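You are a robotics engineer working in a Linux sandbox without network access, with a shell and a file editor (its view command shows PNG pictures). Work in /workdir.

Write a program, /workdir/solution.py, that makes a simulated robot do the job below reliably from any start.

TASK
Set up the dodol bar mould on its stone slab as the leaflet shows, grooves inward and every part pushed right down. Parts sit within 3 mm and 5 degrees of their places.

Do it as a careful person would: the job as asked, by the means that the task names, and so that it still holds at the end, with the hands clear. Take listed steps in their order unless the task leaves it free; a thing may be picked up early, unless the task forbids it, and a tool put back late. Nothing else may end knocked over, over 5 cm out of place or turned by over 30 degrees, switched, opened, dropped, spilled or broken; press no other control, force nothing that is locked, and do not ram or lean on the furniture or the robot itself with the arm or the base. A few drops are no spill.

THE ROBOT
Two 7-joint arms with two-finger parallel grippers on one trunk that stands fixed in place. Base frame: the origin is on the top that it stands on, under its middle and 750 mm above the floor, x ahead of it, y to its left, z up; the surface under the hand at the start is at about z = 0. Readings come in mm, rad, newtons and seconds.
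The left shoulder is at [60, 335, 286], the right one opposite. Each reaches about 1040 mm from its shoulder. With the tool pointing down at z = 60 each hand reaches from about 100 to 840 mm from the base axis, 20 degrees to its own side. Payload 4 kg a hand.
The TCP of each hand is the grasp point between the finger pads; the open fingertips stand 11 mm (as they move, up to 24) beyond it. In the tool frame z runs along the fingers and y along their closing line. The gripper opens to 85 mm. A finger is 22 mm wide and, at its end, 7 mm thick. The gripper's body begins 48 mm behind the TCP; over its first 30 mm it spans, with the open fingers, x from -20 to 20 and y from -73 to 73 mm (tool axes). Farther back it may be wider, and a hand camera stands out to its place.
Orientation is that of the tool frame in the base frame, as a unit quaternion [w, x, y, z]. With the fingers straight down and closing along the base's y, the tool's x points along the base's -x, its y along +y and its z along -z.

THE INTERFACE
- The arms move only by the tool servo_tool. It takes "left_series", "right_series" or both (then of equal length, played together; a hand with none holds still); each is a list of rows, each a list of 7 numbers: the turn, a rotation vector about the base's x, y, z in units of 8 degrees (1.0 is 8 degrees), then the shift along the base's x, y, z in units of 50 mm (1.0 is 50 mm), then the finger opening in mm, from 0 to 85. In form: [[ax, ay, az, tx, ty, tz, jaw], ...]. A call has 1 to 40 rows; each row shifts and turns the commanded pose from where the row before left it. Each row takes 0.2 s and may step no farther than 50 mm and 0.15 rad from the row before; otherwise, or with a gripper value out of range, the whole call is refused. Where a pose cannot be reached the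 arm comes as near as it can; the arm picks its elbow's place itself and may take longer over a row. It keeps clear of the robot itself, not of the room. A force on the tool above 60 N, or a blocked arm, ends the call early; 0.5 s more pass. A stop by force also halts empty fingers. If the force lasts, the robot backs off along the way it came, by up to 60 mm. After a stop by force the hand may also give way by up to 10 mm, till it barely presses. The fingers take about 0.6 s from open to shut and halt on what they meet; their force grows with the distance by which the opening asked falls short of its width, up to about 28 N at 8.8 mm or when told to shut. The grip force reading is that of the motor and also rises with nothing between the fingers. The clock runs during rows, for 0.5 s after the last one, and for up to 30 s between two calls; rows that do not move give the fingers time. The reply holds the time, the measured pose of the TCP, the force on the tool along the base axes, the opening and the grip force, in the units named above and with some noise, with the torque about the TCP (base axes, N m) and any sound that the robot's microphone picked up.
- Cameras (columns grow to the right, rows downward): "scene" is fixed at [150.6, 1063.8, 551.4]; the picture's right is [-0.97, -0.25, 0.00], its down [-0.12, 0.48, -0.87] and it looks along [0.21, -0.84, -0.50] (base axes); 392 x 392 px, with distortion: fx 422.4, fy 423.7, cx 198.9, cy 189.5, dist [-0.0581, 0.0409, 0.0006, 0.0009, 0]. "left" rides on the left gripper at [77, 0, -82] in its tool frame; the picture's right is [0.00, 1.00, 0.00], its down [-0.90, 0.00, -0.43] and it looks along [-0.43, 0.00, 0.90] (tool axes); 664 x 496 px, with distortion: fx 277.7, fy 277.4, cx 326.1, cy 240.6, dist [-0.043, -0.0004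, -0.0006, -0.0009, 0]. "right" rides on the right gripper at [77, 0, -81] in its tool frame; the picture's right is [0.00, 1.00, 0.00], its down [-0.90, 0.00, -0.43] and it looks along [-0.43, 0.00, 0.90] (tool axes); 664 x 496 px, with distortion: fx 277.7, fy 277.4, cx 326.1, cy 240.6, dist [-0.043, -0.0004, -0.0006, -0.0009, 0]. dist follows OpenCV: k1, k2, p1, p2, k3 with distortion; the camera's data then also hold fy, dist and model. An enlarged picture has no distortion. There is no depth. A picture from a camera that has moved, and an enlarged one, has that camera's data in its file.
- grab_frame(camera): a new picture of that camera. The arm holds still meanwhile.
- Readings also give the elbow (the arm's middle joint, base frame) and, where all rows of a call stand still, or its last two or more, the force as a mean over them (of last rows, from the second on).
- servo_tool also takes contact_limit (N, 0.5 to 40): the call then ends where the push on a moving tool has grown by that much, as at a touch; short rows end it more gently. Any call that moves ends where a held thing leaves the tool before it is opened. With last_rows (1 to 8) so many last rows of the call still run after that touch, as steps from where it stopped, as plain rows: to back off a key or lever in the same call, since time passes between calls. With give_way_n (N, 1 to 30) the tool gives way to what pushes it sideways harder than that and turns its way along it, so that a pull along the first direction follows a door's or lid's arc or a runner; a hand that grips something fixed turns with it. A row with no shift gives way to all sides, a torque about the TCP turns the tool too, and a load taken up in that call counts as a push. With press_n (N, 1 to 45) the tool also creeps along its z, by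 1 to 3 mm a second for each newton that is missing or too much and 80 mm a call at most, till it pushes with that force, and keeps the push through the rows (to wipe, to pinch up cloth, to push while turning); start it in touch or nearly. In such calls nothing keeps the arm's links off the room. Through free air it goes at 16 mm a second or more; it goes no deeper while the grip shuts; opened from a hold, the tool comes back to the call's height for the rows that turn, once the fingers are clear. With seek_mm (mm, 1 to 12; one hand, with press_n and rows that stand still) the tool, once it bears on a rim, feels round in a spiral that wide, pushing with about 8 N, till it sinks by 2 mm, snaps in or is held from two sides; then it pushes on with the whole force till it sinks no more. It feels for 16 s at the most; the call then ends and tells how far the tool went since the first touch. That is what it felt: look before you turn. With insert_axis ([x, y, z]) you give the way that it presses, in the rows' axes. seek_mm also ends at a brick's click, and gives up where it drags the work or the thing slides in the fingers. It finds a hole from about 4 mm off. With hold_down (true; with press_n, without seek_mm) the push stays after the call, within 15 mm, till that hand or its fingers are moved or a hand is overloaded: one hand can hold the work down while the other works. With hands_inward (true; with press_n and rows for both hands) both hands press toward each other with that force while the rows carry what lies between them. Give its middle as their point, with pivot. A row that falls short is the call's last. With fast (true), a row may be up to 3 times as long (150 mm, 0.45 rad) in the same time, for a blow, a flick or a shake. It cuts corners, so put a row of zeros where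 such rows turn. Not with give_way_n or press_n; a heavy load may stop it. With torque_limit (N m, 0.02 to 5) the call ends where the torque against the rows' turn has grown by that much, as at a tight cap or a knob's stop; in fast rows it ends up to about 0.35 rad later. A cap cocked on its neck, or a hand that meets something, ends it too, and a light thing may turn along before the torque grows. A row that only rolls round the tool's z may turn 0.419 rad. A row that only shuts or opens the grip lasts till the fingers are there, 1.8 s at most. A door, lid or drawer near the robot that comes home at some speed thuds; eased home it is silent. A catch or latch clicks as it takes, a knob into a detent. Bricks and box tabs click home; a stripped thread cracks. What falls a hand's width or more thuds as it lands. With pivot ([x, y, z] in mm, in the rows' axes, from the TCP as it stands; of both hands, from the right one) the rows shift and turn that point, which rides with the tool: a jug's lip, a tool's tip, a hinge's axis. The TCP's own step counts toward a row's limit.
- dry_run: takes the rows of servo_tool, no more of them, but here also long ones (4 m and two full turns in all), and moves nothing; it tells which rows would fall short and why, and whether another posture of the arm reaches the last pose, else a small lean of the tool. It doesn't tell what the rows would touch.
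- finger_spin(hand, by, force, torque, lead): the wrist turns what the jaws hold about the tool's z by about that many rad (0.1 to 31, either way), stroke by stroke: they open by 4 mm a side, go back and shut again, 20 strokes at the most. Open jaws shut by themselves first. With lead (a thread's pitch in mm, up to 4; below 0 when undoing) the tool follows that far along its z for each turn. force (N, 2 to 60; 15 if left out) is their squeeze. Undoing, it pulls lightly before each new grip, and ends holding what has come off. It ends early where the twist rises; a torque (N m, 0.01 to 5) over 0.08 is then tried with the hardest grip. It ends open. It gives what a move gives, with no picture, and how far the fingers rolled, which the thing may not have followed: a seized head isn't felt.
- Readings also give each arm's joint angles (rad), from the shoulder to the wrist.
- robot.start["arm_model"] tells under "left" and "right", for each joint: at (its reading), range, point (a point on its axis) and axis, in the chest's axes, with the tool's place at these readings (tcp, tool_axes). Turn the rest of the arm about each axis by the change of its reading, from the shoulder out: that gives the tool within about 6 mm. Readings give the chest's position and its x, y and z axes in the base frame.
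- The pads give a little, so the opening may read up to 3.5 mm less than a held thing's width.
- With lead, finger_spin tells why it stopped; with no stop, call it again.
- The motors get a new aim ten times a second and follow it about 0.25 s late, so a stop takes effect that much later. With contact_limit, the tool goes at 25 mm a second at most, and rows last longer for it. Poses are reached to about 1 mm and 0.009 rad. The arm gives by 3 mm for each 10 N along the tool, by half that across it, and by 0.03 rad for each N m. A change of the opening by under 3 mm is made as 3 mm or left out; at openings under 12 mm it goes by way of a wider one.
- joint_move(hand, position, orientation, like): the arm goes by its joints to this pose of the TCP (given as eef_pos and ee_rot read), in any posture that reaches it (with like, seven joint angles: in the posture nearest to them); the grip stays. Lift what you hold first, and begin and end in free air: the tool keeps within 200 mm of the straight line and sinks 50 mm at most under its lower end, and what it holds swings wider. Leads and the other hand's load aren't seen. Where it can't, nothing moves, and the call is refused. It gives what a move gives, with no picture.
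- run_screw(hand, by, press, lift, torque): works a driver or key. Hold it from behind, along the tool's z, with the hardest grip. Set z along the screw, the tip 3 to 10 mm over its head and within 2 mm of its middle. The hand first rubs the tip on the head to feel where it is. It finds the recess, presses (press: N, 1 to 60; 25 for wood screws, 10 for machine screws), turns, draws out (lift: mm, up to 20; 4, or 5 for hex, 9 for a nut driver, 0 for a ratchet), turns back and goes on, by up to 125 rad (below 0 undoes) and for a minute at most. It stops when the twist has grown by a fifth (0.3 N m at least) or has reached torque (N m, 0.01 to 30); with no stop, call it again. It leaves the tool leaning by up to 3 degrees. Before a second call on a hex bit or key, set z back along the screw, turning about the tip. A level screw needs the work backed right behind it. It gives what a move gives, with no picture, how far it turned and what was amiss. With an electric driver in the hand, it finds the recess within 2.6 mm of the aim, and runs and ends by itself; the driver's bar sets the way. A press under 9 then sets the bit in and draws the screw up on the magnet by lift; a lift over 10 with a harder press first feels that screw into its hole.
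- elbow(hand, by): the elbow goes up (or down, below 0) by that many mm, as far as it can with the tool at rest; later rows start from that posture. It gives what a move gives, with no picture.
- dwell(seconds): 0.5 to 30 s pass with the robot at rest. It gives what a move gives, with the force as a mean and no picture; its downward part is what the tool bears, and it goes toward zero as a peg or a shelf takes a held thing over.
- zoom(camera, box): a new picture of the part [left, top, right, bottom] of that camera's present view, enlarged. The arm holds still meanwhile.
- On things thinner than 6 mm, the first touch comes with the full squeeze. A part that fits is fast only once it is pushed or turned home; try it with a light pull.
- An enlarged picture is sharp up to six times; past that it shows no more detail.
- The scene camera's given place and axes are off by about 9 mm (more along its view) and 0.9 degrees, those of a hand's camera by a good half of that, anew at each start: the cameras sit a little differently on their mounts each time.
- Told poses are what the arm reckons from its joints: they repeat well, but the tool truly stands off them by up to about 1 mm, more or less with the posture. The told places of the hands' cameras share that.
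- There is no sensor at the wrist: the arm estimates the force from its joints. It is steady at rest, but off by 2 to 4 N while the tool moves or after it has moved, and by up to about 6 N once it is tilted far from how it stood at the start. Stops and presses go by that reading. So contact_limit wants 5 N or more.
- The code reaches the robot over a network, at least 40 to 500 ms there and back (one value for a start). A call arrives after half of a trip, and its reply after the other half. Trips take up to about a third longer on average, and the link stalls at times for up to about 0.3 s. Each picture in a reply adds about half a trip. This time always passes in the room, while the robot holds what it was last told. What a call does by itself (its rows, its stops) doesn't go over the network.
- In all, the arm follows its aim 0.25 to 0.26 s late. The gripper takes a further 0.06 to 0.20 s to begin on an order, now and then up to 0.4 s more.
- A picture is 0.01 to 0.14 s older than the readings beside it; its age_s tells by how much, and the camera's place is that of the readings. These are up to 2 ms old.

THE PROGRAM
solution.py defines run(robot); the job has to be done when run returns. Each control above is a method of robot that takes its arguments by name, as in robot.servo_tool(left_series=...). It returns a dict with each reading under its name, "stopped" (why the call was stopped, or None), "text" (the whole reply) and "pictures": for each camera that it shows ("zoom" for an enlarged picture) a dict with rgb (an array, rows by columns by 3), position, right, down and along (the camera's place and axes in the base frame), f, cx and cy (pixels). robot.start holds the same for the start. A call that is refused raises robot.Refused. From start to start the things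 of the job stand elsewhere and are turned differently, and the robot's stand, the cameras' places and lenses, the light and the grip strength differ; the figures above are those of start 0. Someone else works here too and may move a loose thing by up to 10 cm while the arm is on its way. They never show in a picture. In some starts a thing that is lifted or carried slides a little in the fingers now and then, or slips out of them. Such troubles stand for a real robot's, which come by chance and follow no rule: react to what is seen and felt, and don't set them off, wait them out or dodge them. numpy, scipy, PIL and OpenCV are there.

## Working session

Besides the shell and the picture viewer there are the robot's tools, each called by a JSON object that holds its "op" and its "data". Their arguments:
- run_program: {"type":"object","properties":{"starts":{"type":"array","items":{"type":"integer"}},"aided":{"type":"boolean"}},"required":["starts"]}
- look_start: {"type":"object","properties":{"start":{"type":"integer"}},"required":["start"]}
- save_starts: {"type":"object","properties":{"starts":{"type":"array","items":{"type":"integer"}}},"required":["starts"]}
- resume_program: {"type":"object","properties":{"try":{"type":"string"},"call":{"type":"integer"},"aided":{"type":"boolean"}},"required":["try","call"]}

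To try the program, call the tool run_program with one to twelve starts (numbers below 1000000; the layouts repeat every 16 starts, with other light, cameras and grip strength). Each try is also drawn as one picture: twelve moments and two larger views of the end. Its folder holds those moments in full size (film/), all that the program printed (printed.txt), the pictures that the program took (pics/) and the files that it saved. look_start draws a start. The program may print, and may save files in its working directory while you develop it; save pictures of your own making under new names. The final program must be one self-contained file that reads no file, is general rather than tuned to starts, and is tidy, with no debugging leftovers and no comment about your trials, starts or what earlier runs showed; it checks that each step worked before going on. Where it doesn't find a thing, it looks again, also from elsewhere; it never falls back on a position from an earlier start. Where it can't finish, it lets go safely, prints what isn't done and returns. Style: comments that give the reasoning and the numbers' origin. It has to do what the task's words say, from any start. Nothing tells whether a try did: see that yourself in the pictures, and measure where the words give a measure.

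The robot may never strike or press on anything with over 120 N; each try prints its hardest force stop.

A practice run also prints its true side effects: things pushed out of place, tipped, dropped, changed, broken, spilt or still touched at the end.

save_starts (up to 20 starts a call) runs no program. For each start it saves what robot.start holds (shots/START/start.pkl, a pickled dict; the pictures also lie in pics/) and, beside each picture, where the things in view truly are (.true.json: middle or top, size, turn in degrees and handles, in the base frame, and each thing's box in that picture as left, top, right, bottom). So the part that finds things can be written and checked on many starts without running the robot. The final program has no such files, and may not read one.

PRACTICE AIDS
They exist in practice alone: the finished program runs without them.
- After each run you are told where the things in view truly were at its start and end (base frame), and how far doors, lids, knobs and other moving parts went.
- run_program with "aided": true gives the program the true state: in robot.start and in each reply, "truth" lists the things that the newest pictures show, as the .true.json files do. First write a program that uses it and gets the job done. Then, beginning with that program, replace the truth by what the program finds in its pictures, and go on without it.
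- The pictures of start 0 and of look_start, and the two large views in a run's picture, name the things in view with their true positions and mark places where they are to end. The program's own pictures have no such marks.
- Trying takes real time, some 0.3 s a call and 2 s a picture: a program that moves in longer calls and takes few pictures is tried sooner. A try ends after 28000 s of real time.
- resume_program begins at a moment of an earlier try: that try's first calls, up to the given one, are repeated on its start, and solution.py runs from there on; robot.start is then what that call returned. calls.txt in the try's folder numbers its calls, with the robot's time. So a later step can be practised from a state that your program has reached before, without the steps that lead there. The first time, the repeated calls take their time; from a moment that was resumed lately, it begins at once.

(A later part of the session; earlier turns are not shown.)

```bash
cd /workdir && cat src/10_geometry.py src/20_shapes.py src/30_kinematics.py
```

```text
import collections
import contextlib
import functools
import itertools

import cv2
import numpy as np
from scipy.spatial.transform import Rotation

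# ---------------------------------------------------------------------------
# Geometry. Poses are 4 x 4 matrices in mm; angles that are named are degrees.
# ---------------------------------------------------------------------------
X, Y, Z = np.eye(3)
DICE = np.random.default_rng(0)


def pose(place=(0, 0, 0), axes=None):
    T = np.eye(4)
    T[:3, 3] = place
    if axes is not None:
        T[:3, :3] = axes
    return T


def shift(x=0.0, y=0.0, z=0.0):
    return pose((x, y, z))


def rodrigues(vector):
    return cv2.Rodrigues(np.asarray(vector, float))[0]


def turn(axis, degrees):
    return pose(axes=rodrigues(np.radians(degrees) * axis))


def inverse(T):
    return np.linalg.inv(T)


def carry(T, points):
    return np.asarray(points, float) @ T[:3, :3].T + T[:3, 3]


def to_vector(T):
    """Shift (mm) and rotation vector (rad) of a pose."""
    return np.r_[T[:3, 3], Rotation.from_matrix(T[:3, :3]).as_rotvec()]


def from_vector(v):
    return pose(v[:3], rodrigues(v[3:]))


def apart(A, B):
    """Distance (mm) and angle (degrees) between two poses."""
    v = to_vector(inverse(A) @ B)
    return length(v[:3]), np.degrees(length(v[3:]))


def length(v):
    return np.sqrt(np.einsum("...i,...i->...", v, v))


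def unit(v):
    return v / np.maximum(length(v), 1e-9)[..., None]


def cross(a, b):
    return a[..., [1, 2, 0]] * b[..., [2, 0, 1]] - a[..., [2, 0, 1]] * b[..., [1, 2, 0]]


def heading(v):
    return np.degrees(np.arctan2(v[1], v[0]))


def raised(T, height):
    return shift(z=height) @ T


class Boxes:
    """A set of oriented boxes; all sight and collision tests use these."""

    def __init__(self, centres=(), halves=(), axes=None):
        self.centres = np.reshape(centres, (-1, 3)).astype(float)
        self.halves = np.reshape(halves, (-1, 3)).astype(float)
        self.axes = np.tile(np.eye(3), (len(self.centres), 1, 1)) if axes is None else np.reshape(axes, (-1, 3, 3))

    @staticmethod
    def spanning(*spans):
        """Axis-aligned boxes, each given as (x0, x1, y0, y1, z0, z1)."""
        s = np.reshape(spans, (-1, 3, 2)).astype(float)
        return Boxes(s.mean(2), np.abs(s[..., 1] - s[..., 0]) / 2)

    @staticmethod
    def bar(a, b, half_x, half_y):
        """A box from point a to point b, with one side as near to x as can be."""
        a, b = np.asarray(a, float), np.asarray(b, float)
        z = unit(b - a)
        y = unit(cross(z, X if abs(z[0]) < 0.99 else Z))
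        return Boxes((a + b) / 2, (half_x, half_y, length(b - a) / 2), np.c_[cross(y, z), y, z])

    @staticmethod
    def join(sets):
        sets = [Boxes(), *sets]
        return Boxes(*(np.concatenate([getattr(s, k) for s in sets]) for k in ("centres", "halves", "axes")))

    def __add__(self, other):
        return Boxes.join([self, other])

    def moved(self, T):
        return Boxes(carry(T, self.centres), self.halves, T[:3, :3] @ self.axes)

    def grown(self, margin):
        return Boxes(self.centres, np.maximum(self.halves + margin, 0.05), self.axes)

    def corners(self):
        signs = np.array(list(itertools.product((-1, 1), repeat=3)))
        return self.centres[:, None] + (signs * self.halves[:, None]) @ self.axes.transpose(0, 2, 1)

    def hold(self, points):
        """For each point, whether it lies in a box."""
        return (np.abs((points - self.centres[:, None]) @ self.axes) < self.halves[:, None]).all(2).any(0)

    def hides(self, points, eye):
        """For each point, whether a box lies between it and the eye."""
        if len(points) == 0:
            return np.zeros(0, bool)
        sight, offsets = points.mean(0) - eye, self.centres - eye
        aside = offsets - np.clip(offsets @ sight / (sight @ sight), 0, 1)[:, None] * sight
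        near = length(aside) < length(self.halves) + length(points - eye - sight).max()
        into = self.axes[near].transpose(0, 2, 1)
        ray = into @ (points - eye).T + 1e-9
        middle, reach = into @ offsets[near][..., None] / ray, self.halves[near][..., None] / np.abs(ray)
        enter, leave = (middle - reach).max(1), (middle + reach).min(1)
        return ((enter < leave) & (enter < 1) & (enter > 0)).any(0)

    def gap(self, other, limit=60.0):
        """Clearance to another set, by separating axes; below 0 they overlap."""
        d = other.centres[None] - self.centres[:, None]
        spheres = length(self.halves)[:, None] + length(other.halves)
        i, j = np.nonzero(length(d) - spheres < limit)
        if len(i) == 0:
            return limit
        A, B = self.axes[i].transpose(0, 2, 1), other.axes[j].transpose(0, 2, 1)
        tests = np.concatenate([A, B, unit(cross(A[:, :, None], B[:, None])).reshape(-1, 9, 3)], 1)
        room = (np.abs(tests @ d[i, j][..., None]) - np.abs(tests @ self.axes[i]) @ self.halves[i][..., None]
                - np.abs(tests @ other.axes[j]) @ other.halves[j][..., None])[..., 0]
        room[length(tests) < 0.5] = -np.inf
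        return min(limit, room.max(1).min())


# ---------------------------------------------------------------------------
# The things. Sizes are measured in enlarged pictures, places in the leaflet's
# view from above. In a part's frame x is its length, y its thickness, z up.
# ---------------------------------------------------------------------------
SLAB_TOP = 27.0        # above the table
PIN_X, PIN_Y = 105.0, 56.0
RAIL_Y = 55.0          # the holes sit 1 mm off the rail's middle, away from the grooves
PIN_LENGTH = 25.0
RAIL_HEIGHT = 42.0
END_X = 82.0           # wide grooves, 13 mm for a board of 12
DIVIDER_X = 39.0       # narrow grooves, 5 mm for a divider of 4
PEG_LENGTH = 12.0
TRAY_TOP = 8.0         # the white boards that the parts come on


class Shape:
    """Solid boxes, and points along the edges that show in a picture."""

    SPACING = 1.5

    def __init__(self):
        self.solid, self.core, self.rows, self.colour = Boxes(), Boxes(), [], None

    def edge(self, a, b, normals, widths, radius=0.0, side=0):
        """A straight edge between two faces; a and b lie on the axis of its rounding."""
        a, b = np.array(a, float), np.array(b, float)
        whole = length(b - a)
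        margin = min(1.5, whole / 3)  # corners pull the edge search off
        count = max(1, round((whole - 2 * margin) / self.SPACING))
        for s in margin + (np.arange(count) + 0.5) * (whole - 2 * margin) / count:
            self.rows.append([*(a + (b - a) * s / whole), *unit(b - a), *normals[0], *normals[1], *widths, radius, side])

    def block(self, span, radius=0.0):
        """The solid of a box. Its core is a little smaller, so as not to hide its own edges."""
        self.solid += Boxes.spanning(span)
        self.core += Boxes.spanning(span).grown(-0.3 - 0.3 * radius)

    def box(self, span, radius, bottom=True):
        self.block(span, radius)
        middle, half = self.solid.centres[-1], self.solid.halves[-1]
        for k, i, j in ((0, 1, 2), (1, 0, 2), (2, 0, 1)):
            for si, sj in itertools.product((-1, 1), repeat=2):
                if j == 2 and sj < 0 and not bottom:
                    continue
                ni, nj, along = si * np.eye(3)[i], sj * np.eye(3)[j], np.eye(3)[k] * (half[k] - radius)
                at = middle + (ni + nj) * (half - radius)
                self.edge(at - along, at + along, (ni, nj), (2 * half[j], 2 * half[i]), radius)
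        return self

    def rim(self, centre, radius, face, width, inward):
        """The circle where a flat face meets the wall of a hole or a peg."""
        for angle in np.linspace(0, 2 * np.pi, round(2 * np.pi * radius / self.SPACING), endpoint=False):
            out = np.array([np.cos(angle), np.sin(angle), 0])
            self.rows.append([*(centre + radius * out), *cross(Z, out), *face, *(-out if inward else out),
                              width, width, 0, 0])

    def peg(self, x, y, foot, tip, radius):
        """An upright pin with a 2 mm chamfer at its tip."""
        way = np.sign(tip - foot)
        self.solid += Boxes.spanning((x - radius, x + radius, y - radius, y + radius, foot, tip))
        self.core += Boxes(self.solid.centres[-1], self.solid.halves[-1] * [0.55, 0.55, 0.9])
        for side in (-1, 1):
            self.edge((x, y, foot), (x, y, tip - 2 * way), (0 * Z, 0 * Z), (0, 0), radius, side)

    def skin(self, colour, span, spacing):
        """Points on the faces of a box, each with its face's normal times the area that it stands for."""
        box, points, patches = Boxes.spanning(span), [], []
        middle, half = box.centres[0], box.halves[0]
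        for (k, i, j), side in itertools.product(((0, 1, 2), (1, 0, 2), (2, 0, 1)), (-1, 1)):
            area = 4 * half[i] * half[j]
            count = int(np.ceil(np.sqrt(area) / spacing * 4))
            p = np.full((count, 3), side * half[k])
            p[:, i] = ((np.arange(count) + 0.5) / count * 2 - 1) * half[i]
            p[:, j] = (((np.arange(count) + 1) * 0.618034 % 1) * 2 - 1) * half[j]
            points += list(middle + p)
            patches += [side * area / max(count, 1) * np.eye(3)[k]] * count
        self.colour, self.spots, self.patches = colour, np.array(points), np.array(patches)
        return self

    def finish(self):
        rows = np.array(self.rows)
        self.points, self.tangents = rows[:, 0:3], rows[:, 3:6]
        self.normals = rows[:, 6:12].reshape(-1, 2, 3)
        self.widths, self.radii, self.sides = rows[:, 12:14], rows[:, 14], rows[:, 15]
        self.ranks = np.arange(len(rows)) * 0.618034 % 1  # any cut of these ranks thins the points evenly
        self.half = np.abs(self.solid.corners()).max((0, 1))
        return self


def rail_shape():
    """240 x 20 x 42 mm, with grooves 5 mm deep on its +y side and a 9 mm hole through each end."""
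    shape, h = Shape(), RAIL_HEIGHT / 2
    grooves = [(END_X, 6.5), (DIVIDER_X, 2.5), (0, 2.5), (-DIVIDER_X, 2.5), (-END_X, 6.5)]
    cuts = [120, *(x + s * w for x, w in grooves for s in (1, -1)), -120]
    shape.block((-120, 120, -10, 5, -h, h))
    outline = [(-120, -10), (120, -10)]
    for a, b in zip(cuts[::2], cuts[1::2]):
        shape.block((b, a, 3, 10, -h, h))
        outline += [(a, 5), (a, 10), (b, 10), (b, 5)]
    outline = np.array([(x, y, 0.0) for x, y in outline[:2] + outline[3:-1]])
    sides = np.roll(outline, -1, 0) - outline
    lengths, normals = length(sides), cross(unit(sides), Z)
    for i, (a, side) in enumerate(zip(outline, sides)):
        for up in (Z, -Z):
            shape.edge(a + h * up, a + side + h * up, (up, normals[i]), (15, RAIL_HEIGHT))
        if cross(sides[i - 1], side)[2] > 0:  # the inner corners of a groove lie in the dark
            shape.edge(a - h * Z, a + h * Z, (normals[i - 1], normals[i]), (lengths[i - 1], lengths[i]))
    for x, up in itertools.product((-PIN_X, PIN_X), (Z, -Z)):
        shape.rim(x * X + (RAIL_Y - PIN_Y) * Y + h * up, 4.5, up, 6, inward=True)
    return shape.skin("wood", (-120, 120, -10, 10, -h, h), 12).finish()


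def board_shape(thickness, height, colour):
    span = (-49.5, 49.5, -thickness / 2, thickness / 2, -height / 2, height / 2)
    return Shape().box(span, 0.8).skin(colour, span, 10).finish()


def clip_shape():
    """A steel strip with two pegs below and a black grip on top; the origin is mid-height."""
    strip, grip = (-66, 66, -7.8, 7.8, -5, -1), (-22, 22, -6, 6, -1, 17)
    shape = Shape().box(strip, 0.5).box(grip, 2.5, bottom=False).skin("black", grip, 6)
    for x in (-PIN_Y, PIN_Y):
        shape.peg(x, 0, -5, -5 - PEG_LENGTH, 4)
    return shape.finish()


def slab_shape():
    """The origin is the middle of the top face."""
    shape = Shape().box((-130, 130, -85, 85, -SLAB_TOP, 0), 2, bottom=False)
    for x, y in itertools.product((-PIN_X, PIN_X), (-PIN_Y, PIN_Y)):
        shape.peg(x, y, 0, PIN_LENGTH, 4)
    return shape.skin("stone", (-130, 130, -85, 85, 0, 0), 8).finish()


def tray_shape():
    """A parts board; the origin is the middle of its top face."""
    shape = Shape().box((-155, 155, -135, 135, -TRAY_TOP, 0), 2, bottom=False)
    return shape.skin("white", (-155, 155, -135, 135, 0, 0), 10).finish()


def leaflet_shape():
    """The origin is the middle of its lower edge; its prop stands behind the face."""
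    shape = Shape().box((-210, 210, 0, 2, 0, 300), 0).skin("other", (-210, 210, 0, 0, 0, 300), 10)
    shape.solid += Boxes.spanning((-210, 210, 0, 130, 0, 200))
    return shape.finish()


def stand_shape(spans):
    """What stands on a parts board, in the board's frame."""
    shape = Shape()
    for span in spans:
        shape.box(span, 0.5, bottom=False)
    return shape.finish()


SHAPES = {
    "rail": rail_shape(),
    "end board": board_shape(12, 42, "wood"),
    "divider": board_shape(4, 52, "teal"),
    "clip": clip_shape(),
    "slab": slab_shape(),
    "tray": tray_shape(),
    "rests": stand_shape((x - 14, x + 14, -35, 35, 0, 14) for x in (55, 120)),
    "fins": stand_shape((x + s * gap, x + s * (gap + 4), -35, 35, 0, 11) for s in (-1, 1)
                        for x, gap in ((-110, 2.8), (-55, 2.8), (0, 2.8), (60.5, 6.8), (121, 6.8))),
    "leaflet": leaflet_shape(),
}
PARTS = {"rail": 2, "divider": 3, "end board": 2, "clip": 2}  # how many there are, the easiest to see first
# The places of the parts in the slab's frame, in the leaflet's order of work.
SLOTS = {
    "rail": [turn(Z, a) @ shift(0, -RAIL_Y, RAIL_HEIGHT / 2) for a in (0, 180)],
    "end board": [shift(x, 0, 21) @ turn(Z, 90) for x in (-END_X, END_X)],
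    "divider": [shift(x, 0, 26) @ turn(Z, 90) for x in (-DIVIDER_X, 0, DIVIDER_X)],
    "clip": [shift(x, 0, RAIL_HEIGHT + 5) @ turn(Z, 90) for x in (-PIN_X, PIN_X)],
}
# How far above its place a part meets the pins, grooves or holes that take it.
ENTRY = {"rail": PIN_LENGTH, "end board": RAIL_HEIGHT, "divider": RAIL_HEIGHT, "clip": PEG_LENGTH}
# How far off (mm) it may be there. All have 0.5 mm of play; pins have a 2 mm chamfer, boards 0.8 mm roundings.
LEEWAY = {"rail": 1.2, "end board": 0.8, "divider": 0.8, "clip": 1.2}
# The half turns that leave a part as it was.
SYMMETRIES = {kind: [np.eye(4)] + [turn(axis, 180) for axis in axes] for kind, axes in
              {"rail": [Y], "end board": [X, Y, Z], "divider": [X, Y, Z], "clip": [Z]}.items()}
TABLE = Boxes.spanning((-300, 1000, -1200, 1200, -300, 0))
DARK = {"leaflet": SHAPES["leaflet"].solid.grown(3), "fins": SHAPES["fins"].solid.grown(2),
        "slab": Boxes.spanning(*((s * 129, s * 132, -87, 87, -SLAB_TOP, 1) for s in (-1, 1)),
                               *((-132, 132, s * 84, s * 87, -SLAB_TOP, 1) for s in (-1, 1)))}
# Things that can only slide and turn on the table: their pose at x = y = 0 with no turn.
STANDING = {"slab": shift(z=SLAB_TOP), "tray": shift(z=TRAY_TOP), "leaflet": shift(z=5.5) @ turn(X, -30)}


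def fingertip(opening):
    """How far the tips stand beyond the TCP. They swing on links of 57 mm: 11 mm open, 24 mm nearly shut."""
    return 24 - 57.15 * (1 - np.sqrt(1 - (opening / 114.3 - 0.094) ** 2))


def finger_boxes(opening):
    """Fingers and their linkage in the tool frame."""
    tip, h = fingertip(opening), opening / 2
    swing = np.radians(40.6) - np.arcsin(opening / 114.3 - 0.094) - 0.12
    crank = np.array([30.6 + 31.7 * np.cos(swing), -83.5 + 31.7 * np.sin(swing)])
    knuckle, elbow = (h + 7.5, tip - 44.5), (h + 25.5, tip - 51)
    bars = [((h + 3.75, tip), (h + 3.75, tip - 38), 11, 3.75), ((h + 6, tip - 12), (h + 11, tip - 48), 11, 5),
            ((h + 2, tip - 42), (h + 31, tip - 52), 14, 7), ((13, -77.5), knuckle, 19.5, 6),
            (elbow, crank, 14, 7), ((30.6, -83.5), crank + [5, 0], 12, 8)]
    return Boxes.join(Boxes.bar((0, s * a[0], a[1]), (0, s * b[0], b[1]), wide, thick)
                      for a, b, wide, thick in bars for s in (-1, 1))


# Palm, gripper body, wrist, and the cameras that stand out from them (tool frame).
PALM = Boxes.spanning((-22, 22, -38, 38, -80, -62), (-34, 34, -42, 42, -145, -78))
WRIST = Boxes.spanning((-46, 46, -46, 46, -350, -145))
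CAMERAS = Boxes.spanning((30, 100, -22, 22, -125, -68), (-68, -30, -22, 22, -115, -68), (30, 90, -48, 48, -205, -150))
# The stand between the arms: a round foot, a plate, and a pole that leans back.
STAND = (Boxes.spanning((-50, 50, -50, 50, 0, 60), (-90, 88, -35, 35, 60, 100))
         + Boxes.bar((20, 0, 90), (-100, 0, 700), 28, 28))


@functools.lru_cache(64)
def hand_boxes(opening, margin=5):
    """The whole hand, with a margin round all but the fingers."""
    return finger_boxes(opening) + (PALM + WRIST + CAMERAS).grown(margin)


class Chain:
    """Kinematics of one arm, from the joint axes that the robot tells."""

    def __init__(self, model, chest):
        self.limits = np.array(model["range"])
        self.points = carry(chest, model["point"])
        self.axes = unit(np.array(model["axis"]) @ chest[:3, :3].T)
        self.tool = chest @ pose(model["tcp"], Rotation.from_matrix(np.array(model["tool_axes"]).T).as_matrix())
        # Restate the model for all readings at zero: the arm then stands straight
        # up, and its axes lie along z and y by turns.
        frames = self.frames(-np.array(model["at"]))
        self.points = np.array([carry(F, p) for F, p in zip(frames, self.points)])
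        self.axes = np.array([F[:3, :3] @ a for F, a in zip(frames, self.axes)])
        self.tool = frames[-1] @ self.tool
        self.signs = np.sign(self.axes[np.arange(7), [2, 1, 2, 1, 2, 1, 2]])
        self.shoulder = np.r_[self.points[0, :2], self.points[1, 2]]
        self.upper, self.fore = np.diff(self.points[[1, 3, 5], 2])
        self.wrist_in_tool = carry(inverse(self.tool), self.points[5])

    def frames(self, q):
        F, frames = np.eye(4), []
        for point, axis, angle in zip(self.points, self.axes, q):
            R = rodrigues(axis * angle)
            F = F @ pose(point - R @ point, R)
            frames.append(F)
        return frames

    def forward(self, q):
        """Tool pose and the places of shoulder, elbow and wrist."""
        F = self.frames(q)
        return F[6] @ self.tool, np.array([carry(F[i], self.points[i]) for i in (1, 3, 5)])

    def postures(self, T, swivel):
        """Joint angles that reach T with joint 3 at swivel (0: elbow straight up)."""
        wrist = carry(T, self.wrist_in_tool)
        aim, q = wrist.copy(), np.zeros(7)
        for _ in range(3):  # later rounds take out the few mm by which the axes miss each other
            d = aim - self.shoulder
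            cosine = (d @ d - self.upper ** 2 - self.fore ** 2) / (2 * self.upper * self.fore)
            if abs(cosine) >= 1:
                return []
            bend = np.arccos(cosine)
            out, side = self.fore * np.sin(bend) * np.array([np.cos(swivel), np.sin(swivel)])
            if np.hypot(*d[:2]) <= abs(side):
                return []
            ahead = np.sqrt(d[:2] @ d[:2] - side ** 2)
            q[:4] = self.signs[:4] * [np.arctan2(d[1], d[0]) - np.arctan2(side, ahead),
                                      np.arctan2(ahead, d[2]) - np.arctan2(out, self.upper + self.fore * cosine),
                                      swivel, bend]
            F = self.frames(q[:4])[3]
            aim += wrist - carry(F, self.points[5])
        M = F[:3, :3].T @ T[:3, :3] @ self.tool[:3, :3].T
        euler = np.array([np.arctan2(M[1, 2], M[0, 2]), np.arccos(np.clip(M[2, 2], -1, 1)),
                          np.arctan2(M[2, 1], -M[2, 0])])
        both = [euler, euler * [1, -1, 1] + [np.pi, 0, np.pi]]
        return [np.r_[q[:4], (self.signs[4:] * e + np.pi) % (2 * np.pi) - np.pi] for e in both]

    def slack(self, q):
        """How far (rad) each joint is from its nearer stop."""
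        return np.minimum(q - self.limits[:, 0], self.limits[:, 1] - q)
```

```bash
cd /workdir && cat src/40_vision.py src/50_search.py
```

```text
# ---------------------------------------------------------------------------
# Measuring: the models' edges are laid onto the edges in the pictures.
# ---------------------------------------------------------------------------
class Node:
    """A pose that a fit may adjust, given relative to its parent."""

    def __init__(self, local, parent=None):
        self.local, self.parent = local, parent

    def world(self):
        return self.local if self.parent is None else self.parent.world() @ self.local

    def lineage(self):
        return [(self, self.world())] + ([] if self.parent is None else self.parent.lineage())

    def hang_on(self, parent):
        """Ride on another parent (or on none) from now on, without moving."""
        self.local = self.world() if parent is None else inverse(parent.world()) @ self.world()
        self.parent = parent


class Thing(Node):
    def __init__(self, kind, local, parent=None):
        super().__init__(local, parent)
        self.kind, self.shape = kind, SHAPES[kind]
        self.slot = None  # its place in the mould, once it is there

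    def solid(self):
        return self.shape.solid.moved(self.world())


class View:
    """A picture. station is the tool's pose when it was taken, mount the camera's pose on the tool."""

    def __init__(self, picture, station, mount, blockers):
        self.lens = np.array([[picture["f"], 0, picture["cx"]], [0, picture.get("fy", picture["f"]), picture["cy"]], Z])
        self.focal, self.size = picture["f"], np.array(picture["rgb"].shape[1::-1])
        straight = cv2.initUndistortRectifyMap(self.lens, np.array(picture.get("dist", np.zeros(5)), float), None,
                                               self.lens, self.size.tolist(), cv2.CV_32FC1)
        self.smooth = cv2.remap(cv2.GaussianBlur(picture["rgb"][..., :3].astype(np.float32), (0, 0), 0.7), *straight,
                                cv2.INTER_LINEAR, borderMode=cv2.BORDER_REPLICATE)
        self.station, self.mount, self.blockers = station, mount, blockers
        self.table = self.colours = None  # the table's tints in it, and the colour maps once they are needed

    def camera(self):
        return self.station.world() @ self.mount.local

    def project(self, points):
        """Pixels and depths of base-frame points; those behind the lens fall outside the picture."""
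        M = self.lens @ inverse(self.camera())[:3]
        if points.size == 0:
            return points[..., :2], points[..., 2]
        pixels = cv2.perspectiveTransform(points.reshape(1, -1, 3).astype(float), M).reshape(*points.shape[:-1], 2)
        depth = points @ M[2, :3] + M[2, 3]
        pixels[depth <= 15] = -1e4
        return pixels, depth

    def inside(self, pixels, margin=0):
        within = np.abs(pixels - (self.size - 1) / 2) <= (self.size - 1) / 2 - margin
        return within[..., 0] & within[..., 1]

    def sample(self, image, pixels):
        return cv2.remap(image, pixels.astype(np.float32), None, cv2.INTER_LINEAR, borderMode=cv2.BORDER_REPLICATE)


# Wood on the wooden table differs in tint rather than in brightness, so tint counts more.
CONTRASTS = np.array([[0.33, 0.33, 0.33], [1.5, -1.5, 0], [0, 1.5, -1.5]])


class Match:
    """The visible edge points of a thing in a view, each with the picture's edge nearest to it."""

    def __init__(self, view, thing, others, reach):
        self.view, self.thing = view, thing
        self.choose_points(others)
        if len(self.points):
            self.search(reach)

    def choose_points(self, others):
        view, shape, T = self.view, self.thing.shape, self.thing.world()
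        eye = view.camera()[:3, 3]
        sight = carry(inverse(T), eye) - shape.points
        scale = view.focal / length(sight)  # pixels per mm
        sight = unit(sight)
        across = cross(shape.tangents, sight)
        facing = np.einsum("nkj,nj->nk", shape.normals, sight)
        spaced = shape.ranks < shape.SPACING * scale * length(across) / 5  # one in 5 pixels
        i = np.nonzero(spaced & ((facing > 0).any(1) | (shape.sides != 0)))[0]
        across, facing, scale, middle = unit(across[i]), facing[i], scale[i], unit(shape.normals[i].sum(1))
        # A rounded edge shows as its outline, or with both faces in sight as a crease on its middle.
        crease = (facing > 0).all(1)
        outward = across * np.where(shape.sides[i] != 0, shape.sides[i], np.sign((across * middle).sum(1)))[:, None]
        local = shape.points[i] + shape.radii[i, None] * np.where(crease[:, None], middle, outward)
        points = carry(T, local)
        pixels, _ = view.project(points)
        k = np.nonzero(view.inside(pixels, 5))[0]
        k = k[~(shape.core.moved(T) + others + view.blockers).hides(points[k], eye)]
        way = unit(view.project(points[k] + 0.1 * shape.tangents[i[k]] @ T[:3, :3].T)[0] - pixels[k])
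        self.points, self.pixels, self.scale, self.crease = local[k], pixels[k], scale[k], crease[k]
        self.way, self.normal = way, way[:, ::-1] * [-1, 1]
        # Doubt, in pixels: of the picture, of the model, of a crease's place on its
        # rounding, and of two edges that a narrow face brings close together.
        narrow = np.maximum(facing[k], 0) * shape.widths[i[k]] * self.scale[:, None]
        self.doubt = np.sqrt(0.3 ** 2 + self.scale ** 2 * (0.08 ** 2 + (0.5 * self.crease * shape.radii[i[k]]) ** 2)
                             + ((narrow * np.exp(-(narrow / 4) ** 2)) ** 2).sum(1))

    def search(self, reach):
        """Find the edge within reach (mm) across each point, to a fraction of a pixel."""
        self.reach = np.clip(reach * self.scale, 2.0, 30.0)
        most = int(self.reach.max()) + 3
        steps = np.arange(-most, most + 1.0)
        line = self.pixels[:, None] + steps[:, None] * self.normal[:, None]
        profile = sum(self.view.sample(self.view.smooth, line + s * self.way[:, None]) for s in (-1.5, 0, 1.5)) / 3
        slope = (profile[:, 2:] - profile[:, :-2]) / 2
        strength = np.sqrt(cv2.transform(cv2.transform(slope, CONTRASTS) ** 2, np.ones((1, 3))))
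        before, here, after = strength[:, :-2], strength[:, 1:-1], strength[:, 2:]
        steps = steps[2:-2]
        merit = np.sqrt(here) * np.exp(-(steps / self.reach[:, None]) ** 2)
        merit[(here < before) | (here <= after) | (np.abs(steps) > self.reach[:, None] + 0.5)] = 0
        at = np.arange(len(merit)), merit.argmax(1)
        bend = np.minimum(before[at] - 2 * here[at] + after[at], -1e-6)
        self.offset = steps[at[1]] + np.clip(0.5 * (before[at] - after[at]) / bend, -0.5, 0.5)
        # Grain and noise reach about 2.5 grey levels a pixel; a clear edge has 8 or more.
        self.trust = np.clip((here[at] - 2.5) / 5.5, 0, 1) * (merit[at] > 0)
        self.found = self.pixels + self.offset[:, None] * self.normal


def fit(views, things, free, reaches, around=(), begun=None):
    """Adjust the free nodes till the things' edges lie on the pictures' edges.

    free maps each node to its doubt: three mm and three degrees about its pose in begun, or its present one.
    reaches (mm) narrow the edge search round by round; the things in around only hide others.
    Returns the covariance of each free node.
    """
    slot = {node: slice(6 * i, 6 * i + 6) for i, node in enumerate(free)}
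    begun = begun or {node: node.local for node in free}
    stiffness = np.concatenate([np.r_[d[:3], np.radians(d[3:])] for d in free.values()]) ** -2.0
    for reach in reaches:
        matches = match_all(views, things, around, reach)
        for width in (0.6, 0.35, 0.25):
            H = np.diag(stiffness)
            b = -stiffness * np.concatenate([to_vector(inverse(begun[n]) @ n.local) for n in free])
            for m in matches:
                camera = m.view.camera()
                points = carry(m.thing.world(), m.points)
                pixels, depth = m.view.project(points)
                miss = ((pixels - m.found) * m.normal).sum(1)
                ray = carry(inverse(camera), points)[:, :2] / depth[:, None]
                pull = np.c_[m.normal, -(m.normal * ray).sum(1)] @ camera[:3, :3].T * (m.view.focal / depth)[:, None]
                J = np.zeros((len(miss), len(b)))
                for sign, line in ((1, m.thing.lineage()), (-1, m.view.station.lineage() + [(m.view.mount, camera)])):
                    for node, T in line:
                        if node in slot:
                            g = sign * pull @ T[:3, :3]
                            J[:, slot[node]] += np.c_[g, cross(carry(inverse(T), points), g)]
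                # Neighbouring points err together, so about eight of them count as one.
                cut = np.maximum(width * m.reach, 2 * m.doubt)
                weight = m.trust / m.doubt ** 2 / 8 / (1 + (miss / cut) ** 2) ** 2
                H += J.T @ (weight[:, None] * J)
                b -= J.T @ (weight * miss)
            step = np.linalg.solve(H, b)
            for node in free:
                node.local = node.local @ from_vector(step[slot[node]])
    covariance = np.linalg.inv(H)
    return {node: covariance[s, s] for node, s in slot.items()}


def match_all(views, things, around, reach):
    cores = {t: t.shape.core.moved(t.world()) for t in (*things, *around)}
    matches = []
    for thing in things:
        others = Boxes.join(c for t, c in cores.items() if t is not thing)
        matches += [Match(view, thing, others, reach) for view in views]
    return [m for m in matches if len(m.points)]


def support(views, thing, around=(), slack=0.4):
    """The share of a thing's visible edge points that lie on an edge (within slack mm), and their number."""
    matches = match_all(views, [thing], around, 2 * slack)
    if not matches:
        return 0.0, 0
    hits = np.concatenate([np.minimum(2 * m.trust, 1) * (np.abs(m.offset) < 0.6 + slack * m.scale + m.doubt)
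                           for m in matches])
    return hits.mean(), len(hits)


def thrown(T, doubt):
    """A random pose within the doubt about T."""
    return T @ from_vector(0.8 * DICE.normal(size=6) * np.r_[doubt[:3], np.radians(doubt[3:])])


def best_fit(views, thing, free, reaches, around=(), tries=8, enough=0.93):
    """A fit can catch on a neighbouring edge, so it starts anew from elsewhere within the doubt till it is good."""
    begun, best = {node: node.local for node in free}, (-1, None)
    for attempt in range(tries):
        for node, doubt in free.items():
            node.local = thrown(begun[node], doubt) if attempt else begun[node]
        fit(views, [thing], free, reaches, around, begun)
        share = support(views, thing, around)[0]
        if share > best[0]:
            best = share, {node: node.local for node in free}
        if share >= enough:
            break
    for node in free:
        node.local = best[1][node]
    return best[0]


# ---------------------------------------------------------------------------
# Finding: a thing is where its outline covers its own colour in all pictures.
# ---------------------------------------------------------------------------
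def ramp(values, zero, one):
    return np.clip((values - zero) / (one - zero), 0, 1)


def tints(rgb):
    """Redness, yellowness and brightness, as logarithms, so that shade and colour cast only add to them."""
    r, g, b = np.moveaxis(np.log(rgb + 8), -1, 0)
    return np.stack([r - g - 0.37 * (g - b), g - b, g])  # 0.37: the slope along which the table's grain varies


def table_tints(view, span):
    """The table's tints between two values of y, which stand for the picture's colour cast; None if too little shows."""
    spots = np.stack(np.meshgrid(np.arange(60, 500, 10), np.arange(*span, 10), 0), -1).reshape(-1, 3)
    pixels = view.project(spots)[0]
    red, yellow, bright = tints(view.sample(view.smooth, pixels[None])[0])
    wooden = view.inside(pixels) & (red > 0.02) & (yellow > 0.16) & (bright > 4.2)
    return np.median([red[wooden], yellow[wooden], bright[wooden]], 1) if wooden.sum() > 120 else None


def colour_maps(view):
    """How well each pixel fits each material, from -100 to 100. The bounds lie midway between the materials."""
    red, yellow, bright = tints(view.smooth) - view.table[:, None, None].astype(np.float32)
    not_blue = ramp(yellow, -0.5, -0.42)
    grey = ramp(red, -0.03, -0.07) * ramp(red, -0.26, -0.2) * ramp(yellow, -0.04, -0.12) * not_blue
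    pale = bright + 2 * (yellow + 0.28)  # the boards are a warm white, the stone a cool grey
    wood = ramp(red, 0.03, 0.07)
    maps = {
        "wood": wood,
        "teal": ramp(red, -0.17, -0.25) * not_blue,
        "black": grey * ramp(bright, 0.1, -0.25),
        "stone": grey * ramp(pale, 0.35, 0.2) * ramp(bright, -0.55, -0.35),
        "white": grey * ramp(pale, 0.1, 0.3),
        "other": np.maximum(wood, ramp(yellow, -0.1, -0.18)),
        "wall": ramp(red, -0.025, -0.05) * ramp(yellow, -0.14, -0.08),
    }
    return {name: (200 * share - 100).astype(np.int8) for name, share in maps.items()}


def cover(view, boxes):
    """The pixels that the boxes cover."""
    mask = np.zeros(view.size[::-1], np.uint8)
    corners, along = boxes.corners(), np.linspace(0, 1, 7)[:, None]
    ends = np.array([(i, i | bit) for i in range(8) for bit in (1, 2, 4) if not i & bit])
    frames = corners[:, ends[:, 0], None] * (1 - along) + corners[:, ends[:, 1], None] * along
    for pixels, depth in zip(*view.project(frames.reshape(-1, 84, 3))):
        if (depth > 15).sum() > 2:
            cv2.fillConvexPoly(mask, cv2.convexHull(pixels[depth > 15].round().astype(np.int32)), 1)
    return mask > 0


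class Search:
    """A hunt for one kind of thing among the pixels that no known thing accounts for."""

    def __init__(self, kind, views, known):
        self.kind, self.views, self.maps = kind, views, []
        self.colour, self.points, self.patches = SHAPES[kind].colour, SHAPES[kind].spots, SHAPES[kind].patches
        # A known thing may hide the one sought, and its own colour proves nothing. Slab, boards and
        # leaflet lie behind the parts, but their flanks and print are as dark as a clip's grip.
        hiding = Boxes.join(t.solid().grown(2) for t in known if t.kind in PARTS)
        alike = Boxes.join(t.solid().grown(2) for t in known if t.shape.colour == self.colour or kind in STANDING)
        if self.colour == "black":
            alike += Boxes.join(DARK[t.kind].moved(t.world()) for t in known if t.kind in DARK)
        slab = Boxes.join(t.solid() for t in known if t.kind == "slab")
        for view in views:
            view.colours = view.colours or colour_maps(view)
            votes, robot = view.colours[self.colour], cover(view, view.blockers)
            unknown = cover(view, alike) | (cover(view, hiding) | robot) & (votes < 0)
            if self.colour not in ("wood", "teal"):  # the robot itself is black, grey and white
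                unknown |= robot
            if self.colour == "black":
                votes = np.where(cover(view, slab), np.minimum(votes, -view.colours["stone"]), votes)
            self.maps.append(np.pad(votes * ~unknown, 1))

    def votes(self, i, points):
        pixels = self.views[i].project(points)[0] + 1.5
        rows, columns = self.maps[i].shape  # the maps have a border of zeros
        return self.maps[i][pixels[:, 1].clip(0, rows - 1).astype(int), pixels[:, 0].clip(0, columns - 1).astype(int)]

    def seeds(self, spots):
        """The spots that show the colour in most pictures that see them."""
        votes = np.array([self.votes(i, spots) for i in range(len(self.views))], np.float32)
        seen = (votes != 0).sum(0)
        return spots[(seen >= min(3, len(self.views))) & (votes.sum(0) > 40 * seen)]

    def score(self, poses):
        """For each pose, the area (mm^2) of its own colour that it covers in all pictures, less that of any other."""
        places, turned = poses[:, :3, 3], poses[:, :3, :3].transpose(0, 2, 1)
        points, patches, total = places[:, None] + self.points @ turned, self.patches @ turned, np.zeros(len(poses))
        for i, view in enumerate(self.views):
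            near = np.nonzero(view.inside(view.project(places)[0], -150))[0]
            shown = (patches[near] @ unit(view.camera()[:3, 3] - places[near])[..., None])[..., 0]
            votes = self.votes(i, points[near].reshape(-1, 3)).reshape(shown.shape)
            total[near] += (np.maximum(shown, 0) * votes).sum(1)
        return total / 100

    def scatter(self, seeds, count):
        """Random poses about the seeds; parts mostly stand or lie on a long face."""
        angles = DICE.uniform(-180, 180, (count, 3))
        poses = np.tile(np.eye(4), (count, 1, 1))
        poses[:, :3, 3] = seeds[DICE.integers(len(seeds), size=count)]
        if self.kind in STANDING:
            poses[:, 2, 3], angles[:, 1:] = 0, 0
        else:
            resting = np.arange(count) % 5 > 0
            angles[resting, 1:] = angles[resting, 1:].round(-1) % 20 * [0, 9]
        poses[:, :3, :3] = Rotation.from_euler("ZYX", angles, degrees=True).as_matrix()
        return poses @ STANDING.get(self.kind, np.eye(4))

    def shaken(self, poses, size):
        """Each pose shifted by about size mm, and turned so that its edges move as far."""
        count, half = len(poses), SHAPES[self.kind].half
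        size = size * DICE.uniform(0.2, 1.3, (count, 1))
        steps, turns = DICE.normal(size=(2, count, 3)) * size * (DICE.random((2, count, 3)) < 0.6)
        poses = poses.copy()
        if self.kind in STANDING:
            poses[:, :2, 3] += steps[:, :2]
            poses[:, :3, :3] = Rotation.from_rotvec(turns * Z / half[0]).as_matrix() @ poses[:, :3, :3]
        else:
            levers = np.array([max(half[1:]), half[0], half[0]])
            poses[:, :3, :3] = poses[:, :3, :3] @ Rotation.from_rotvec(turns / levers).as_matrix()
            poses[:, :3, 3] += steps
            poses[:, 2, 3] = np.maximum(poses[:, 2, 3], np.abs(poses[:, 2, :3]) @ np.abs(self.points).max(0) - 2)
        return poses

    def best(self, seeds, barred=Boxes()):
        """Breed poses outside the barred boxes: the best of each round are shaken, ever more gently, to give the next."""
        poses = self.scatter(seeds, 900)
        scores = self.score(poses)
        for size in np.geomspace(0.17, 0.015, 14) * np.abs(self.points).max() + 1:
            keep = np.argsort(-scores)[:16]
            young = self.shaken(np.repeat(poses[keep], 10, 0), size)
            young = young[~barred.hold(young[:, :3, 3])]
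            poses, scores = np.r_[poses[keep], young], np.r_[scores[keep], self.score(young)]
        return poses[scores.argmax()]


def lookalikes(kind, T):
    """The poses that the coloured outline can hardly tell from T, though the edges can."""
    if kind in STANDING:
        return [T]
    level = turn(Z, heading(T[:3, 0]))
    if kind == "clip":  # only its grip is black; the strip may lie on any side of that, or the grip under the strip
        return [*(shift(*carry(T, 8 * Z)) @ level @ turn(X, angle) @ shift(z=-8) for angle in (0, 90, -90, 180)),
                T @ shift(z=-3) @ turn(X, 180) @ shift(z=3)]
    level = shift(*T[:3, 3]) @ level @ turn(X, 90 * (abs(T[2, 1]) > abs(T[2, 2])))
    return [T, level] + ([T @ turn(Z, 180), level @ turn(Z, 180)] if kind == "rail" else [])


def nearest_views(views, place, count):
    """The views that show a place, the nearest first."""
    seeing = [v for v in views if v.inside(v.project(place[None])[0], -40)[0]
              and not v.blockers.hides(place[None], v.camera()[:3, 3])[0]]
    return sorted(seeing, key=lambda v: length(v.camera()[:3, 3] - place))[:count]


def settle(guess, views, known, doubt, rounds=10):
    """Fit a thing from ever new starts about a guess and about the best fit so far. Returns (support, thing)."""
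    kind, solids = guess.kind, Boxes.join(t.solid() for t in known) + TABLE
    floors = Boxes.join(t.solid() for t in known if t.kind in ("tray", "slab")) + TABLE
    reaches = (20, 10, 4, 1.5) if kind in STANDING else (6, 3, 1.5)

    def attempt(T, throw):
        for _ in range(10 * (kind in PARTS)):  # its shadow makes a dark part seem lower than it can be
            if floors.gap(guess.shape.solid.moved(T), 1) < -1:
                T = raised(T, 1.5)
        thing = Thing(kind, thrown(T, doubt) if throw else T)
        fit(views, [thing], {thing: doubt}, reaches, known, {thing: T})
        share, count = support(views, thing, known)
        if kind in PARTS:  # it can't be sunk into anything, and is hardly afloat
            gap = solids.gap(thing.solid())
            share *= 0 if gap < -4 or solids.hold(thing.local[None, :3, 3])[0] else 1 if gap < 3 else 0.85
        return share * min(1, count / 100), thing

    best = 0, guess
    for n in range(rounds):
        starts = lookalikes(kind, (best[1] if n % 2 else guess).local)
        best = max(best, *(attempt(T, n > 1) for T in starts), key=lambda r: r[0])
        if best[0] > 0.93 - 0.01 * n or kind in PARTS and n > 2 and best[0] < 0.5:
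            break
    if kind == "rail":
        best = max(best, attempt(best[1].local @ turn(Z, 180), False), key=lambda r: r[0])
    return best


def find(kind, views, known, spots):
    """Find one more thing of a kind about the spots. Returns None if the pictures show none."""
    search = Search(kind, views, known)
    seeds = search.seeds(spots)
    seeds = seeds[~Boxes.join(t.solid().grown(3) for t in known if kind in PARTS).hold(seeds)]
    doubt = {"clip": (4, 4, 5, 8, 6, 12), "leaflet": (20, 5, 3, 0.5, 0.5, 2), "slab": (5, 5, 1, 0.2, 0.2, 2),
             "tray": (5, 5, 1, 0.2, 0.2, 2)}.get(kind, (7, 3, 3, 6, 2, 2))
    best, barred = (0.68, None), Boxes()
    for n in range(16 if kind == "clip" else 6):  # shadows are as black as a clip's grip, so there are more to rule out
        if len(seeds) < 2 or best[0] > max(0.76, 0.88 - 0.02 * n):
            break
        if barred.hold(seeds).all() or best[1] and n % 2:  # a fair fit may get better at a second try
            barred = Boxes()
        guess = Thing(kind, search.best(seeds[~barred.hold(seeds)], barred))
        seeing = views if kind in STANDING else nearest_views(views, guess.local[:3, 3], 8)
        best = max(best, settle(guess, seeing, known, doubt), key=lambda r: r[0])
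        if DEBUG: print('   guess',kind,desc(guess.local),best[0],best[1] and desc(best[1].local))  # dev
        if kind in PARTS:
            barred += Boxes(guess.local[:3, 3], (45, 45, 100))
    return best[1]
```

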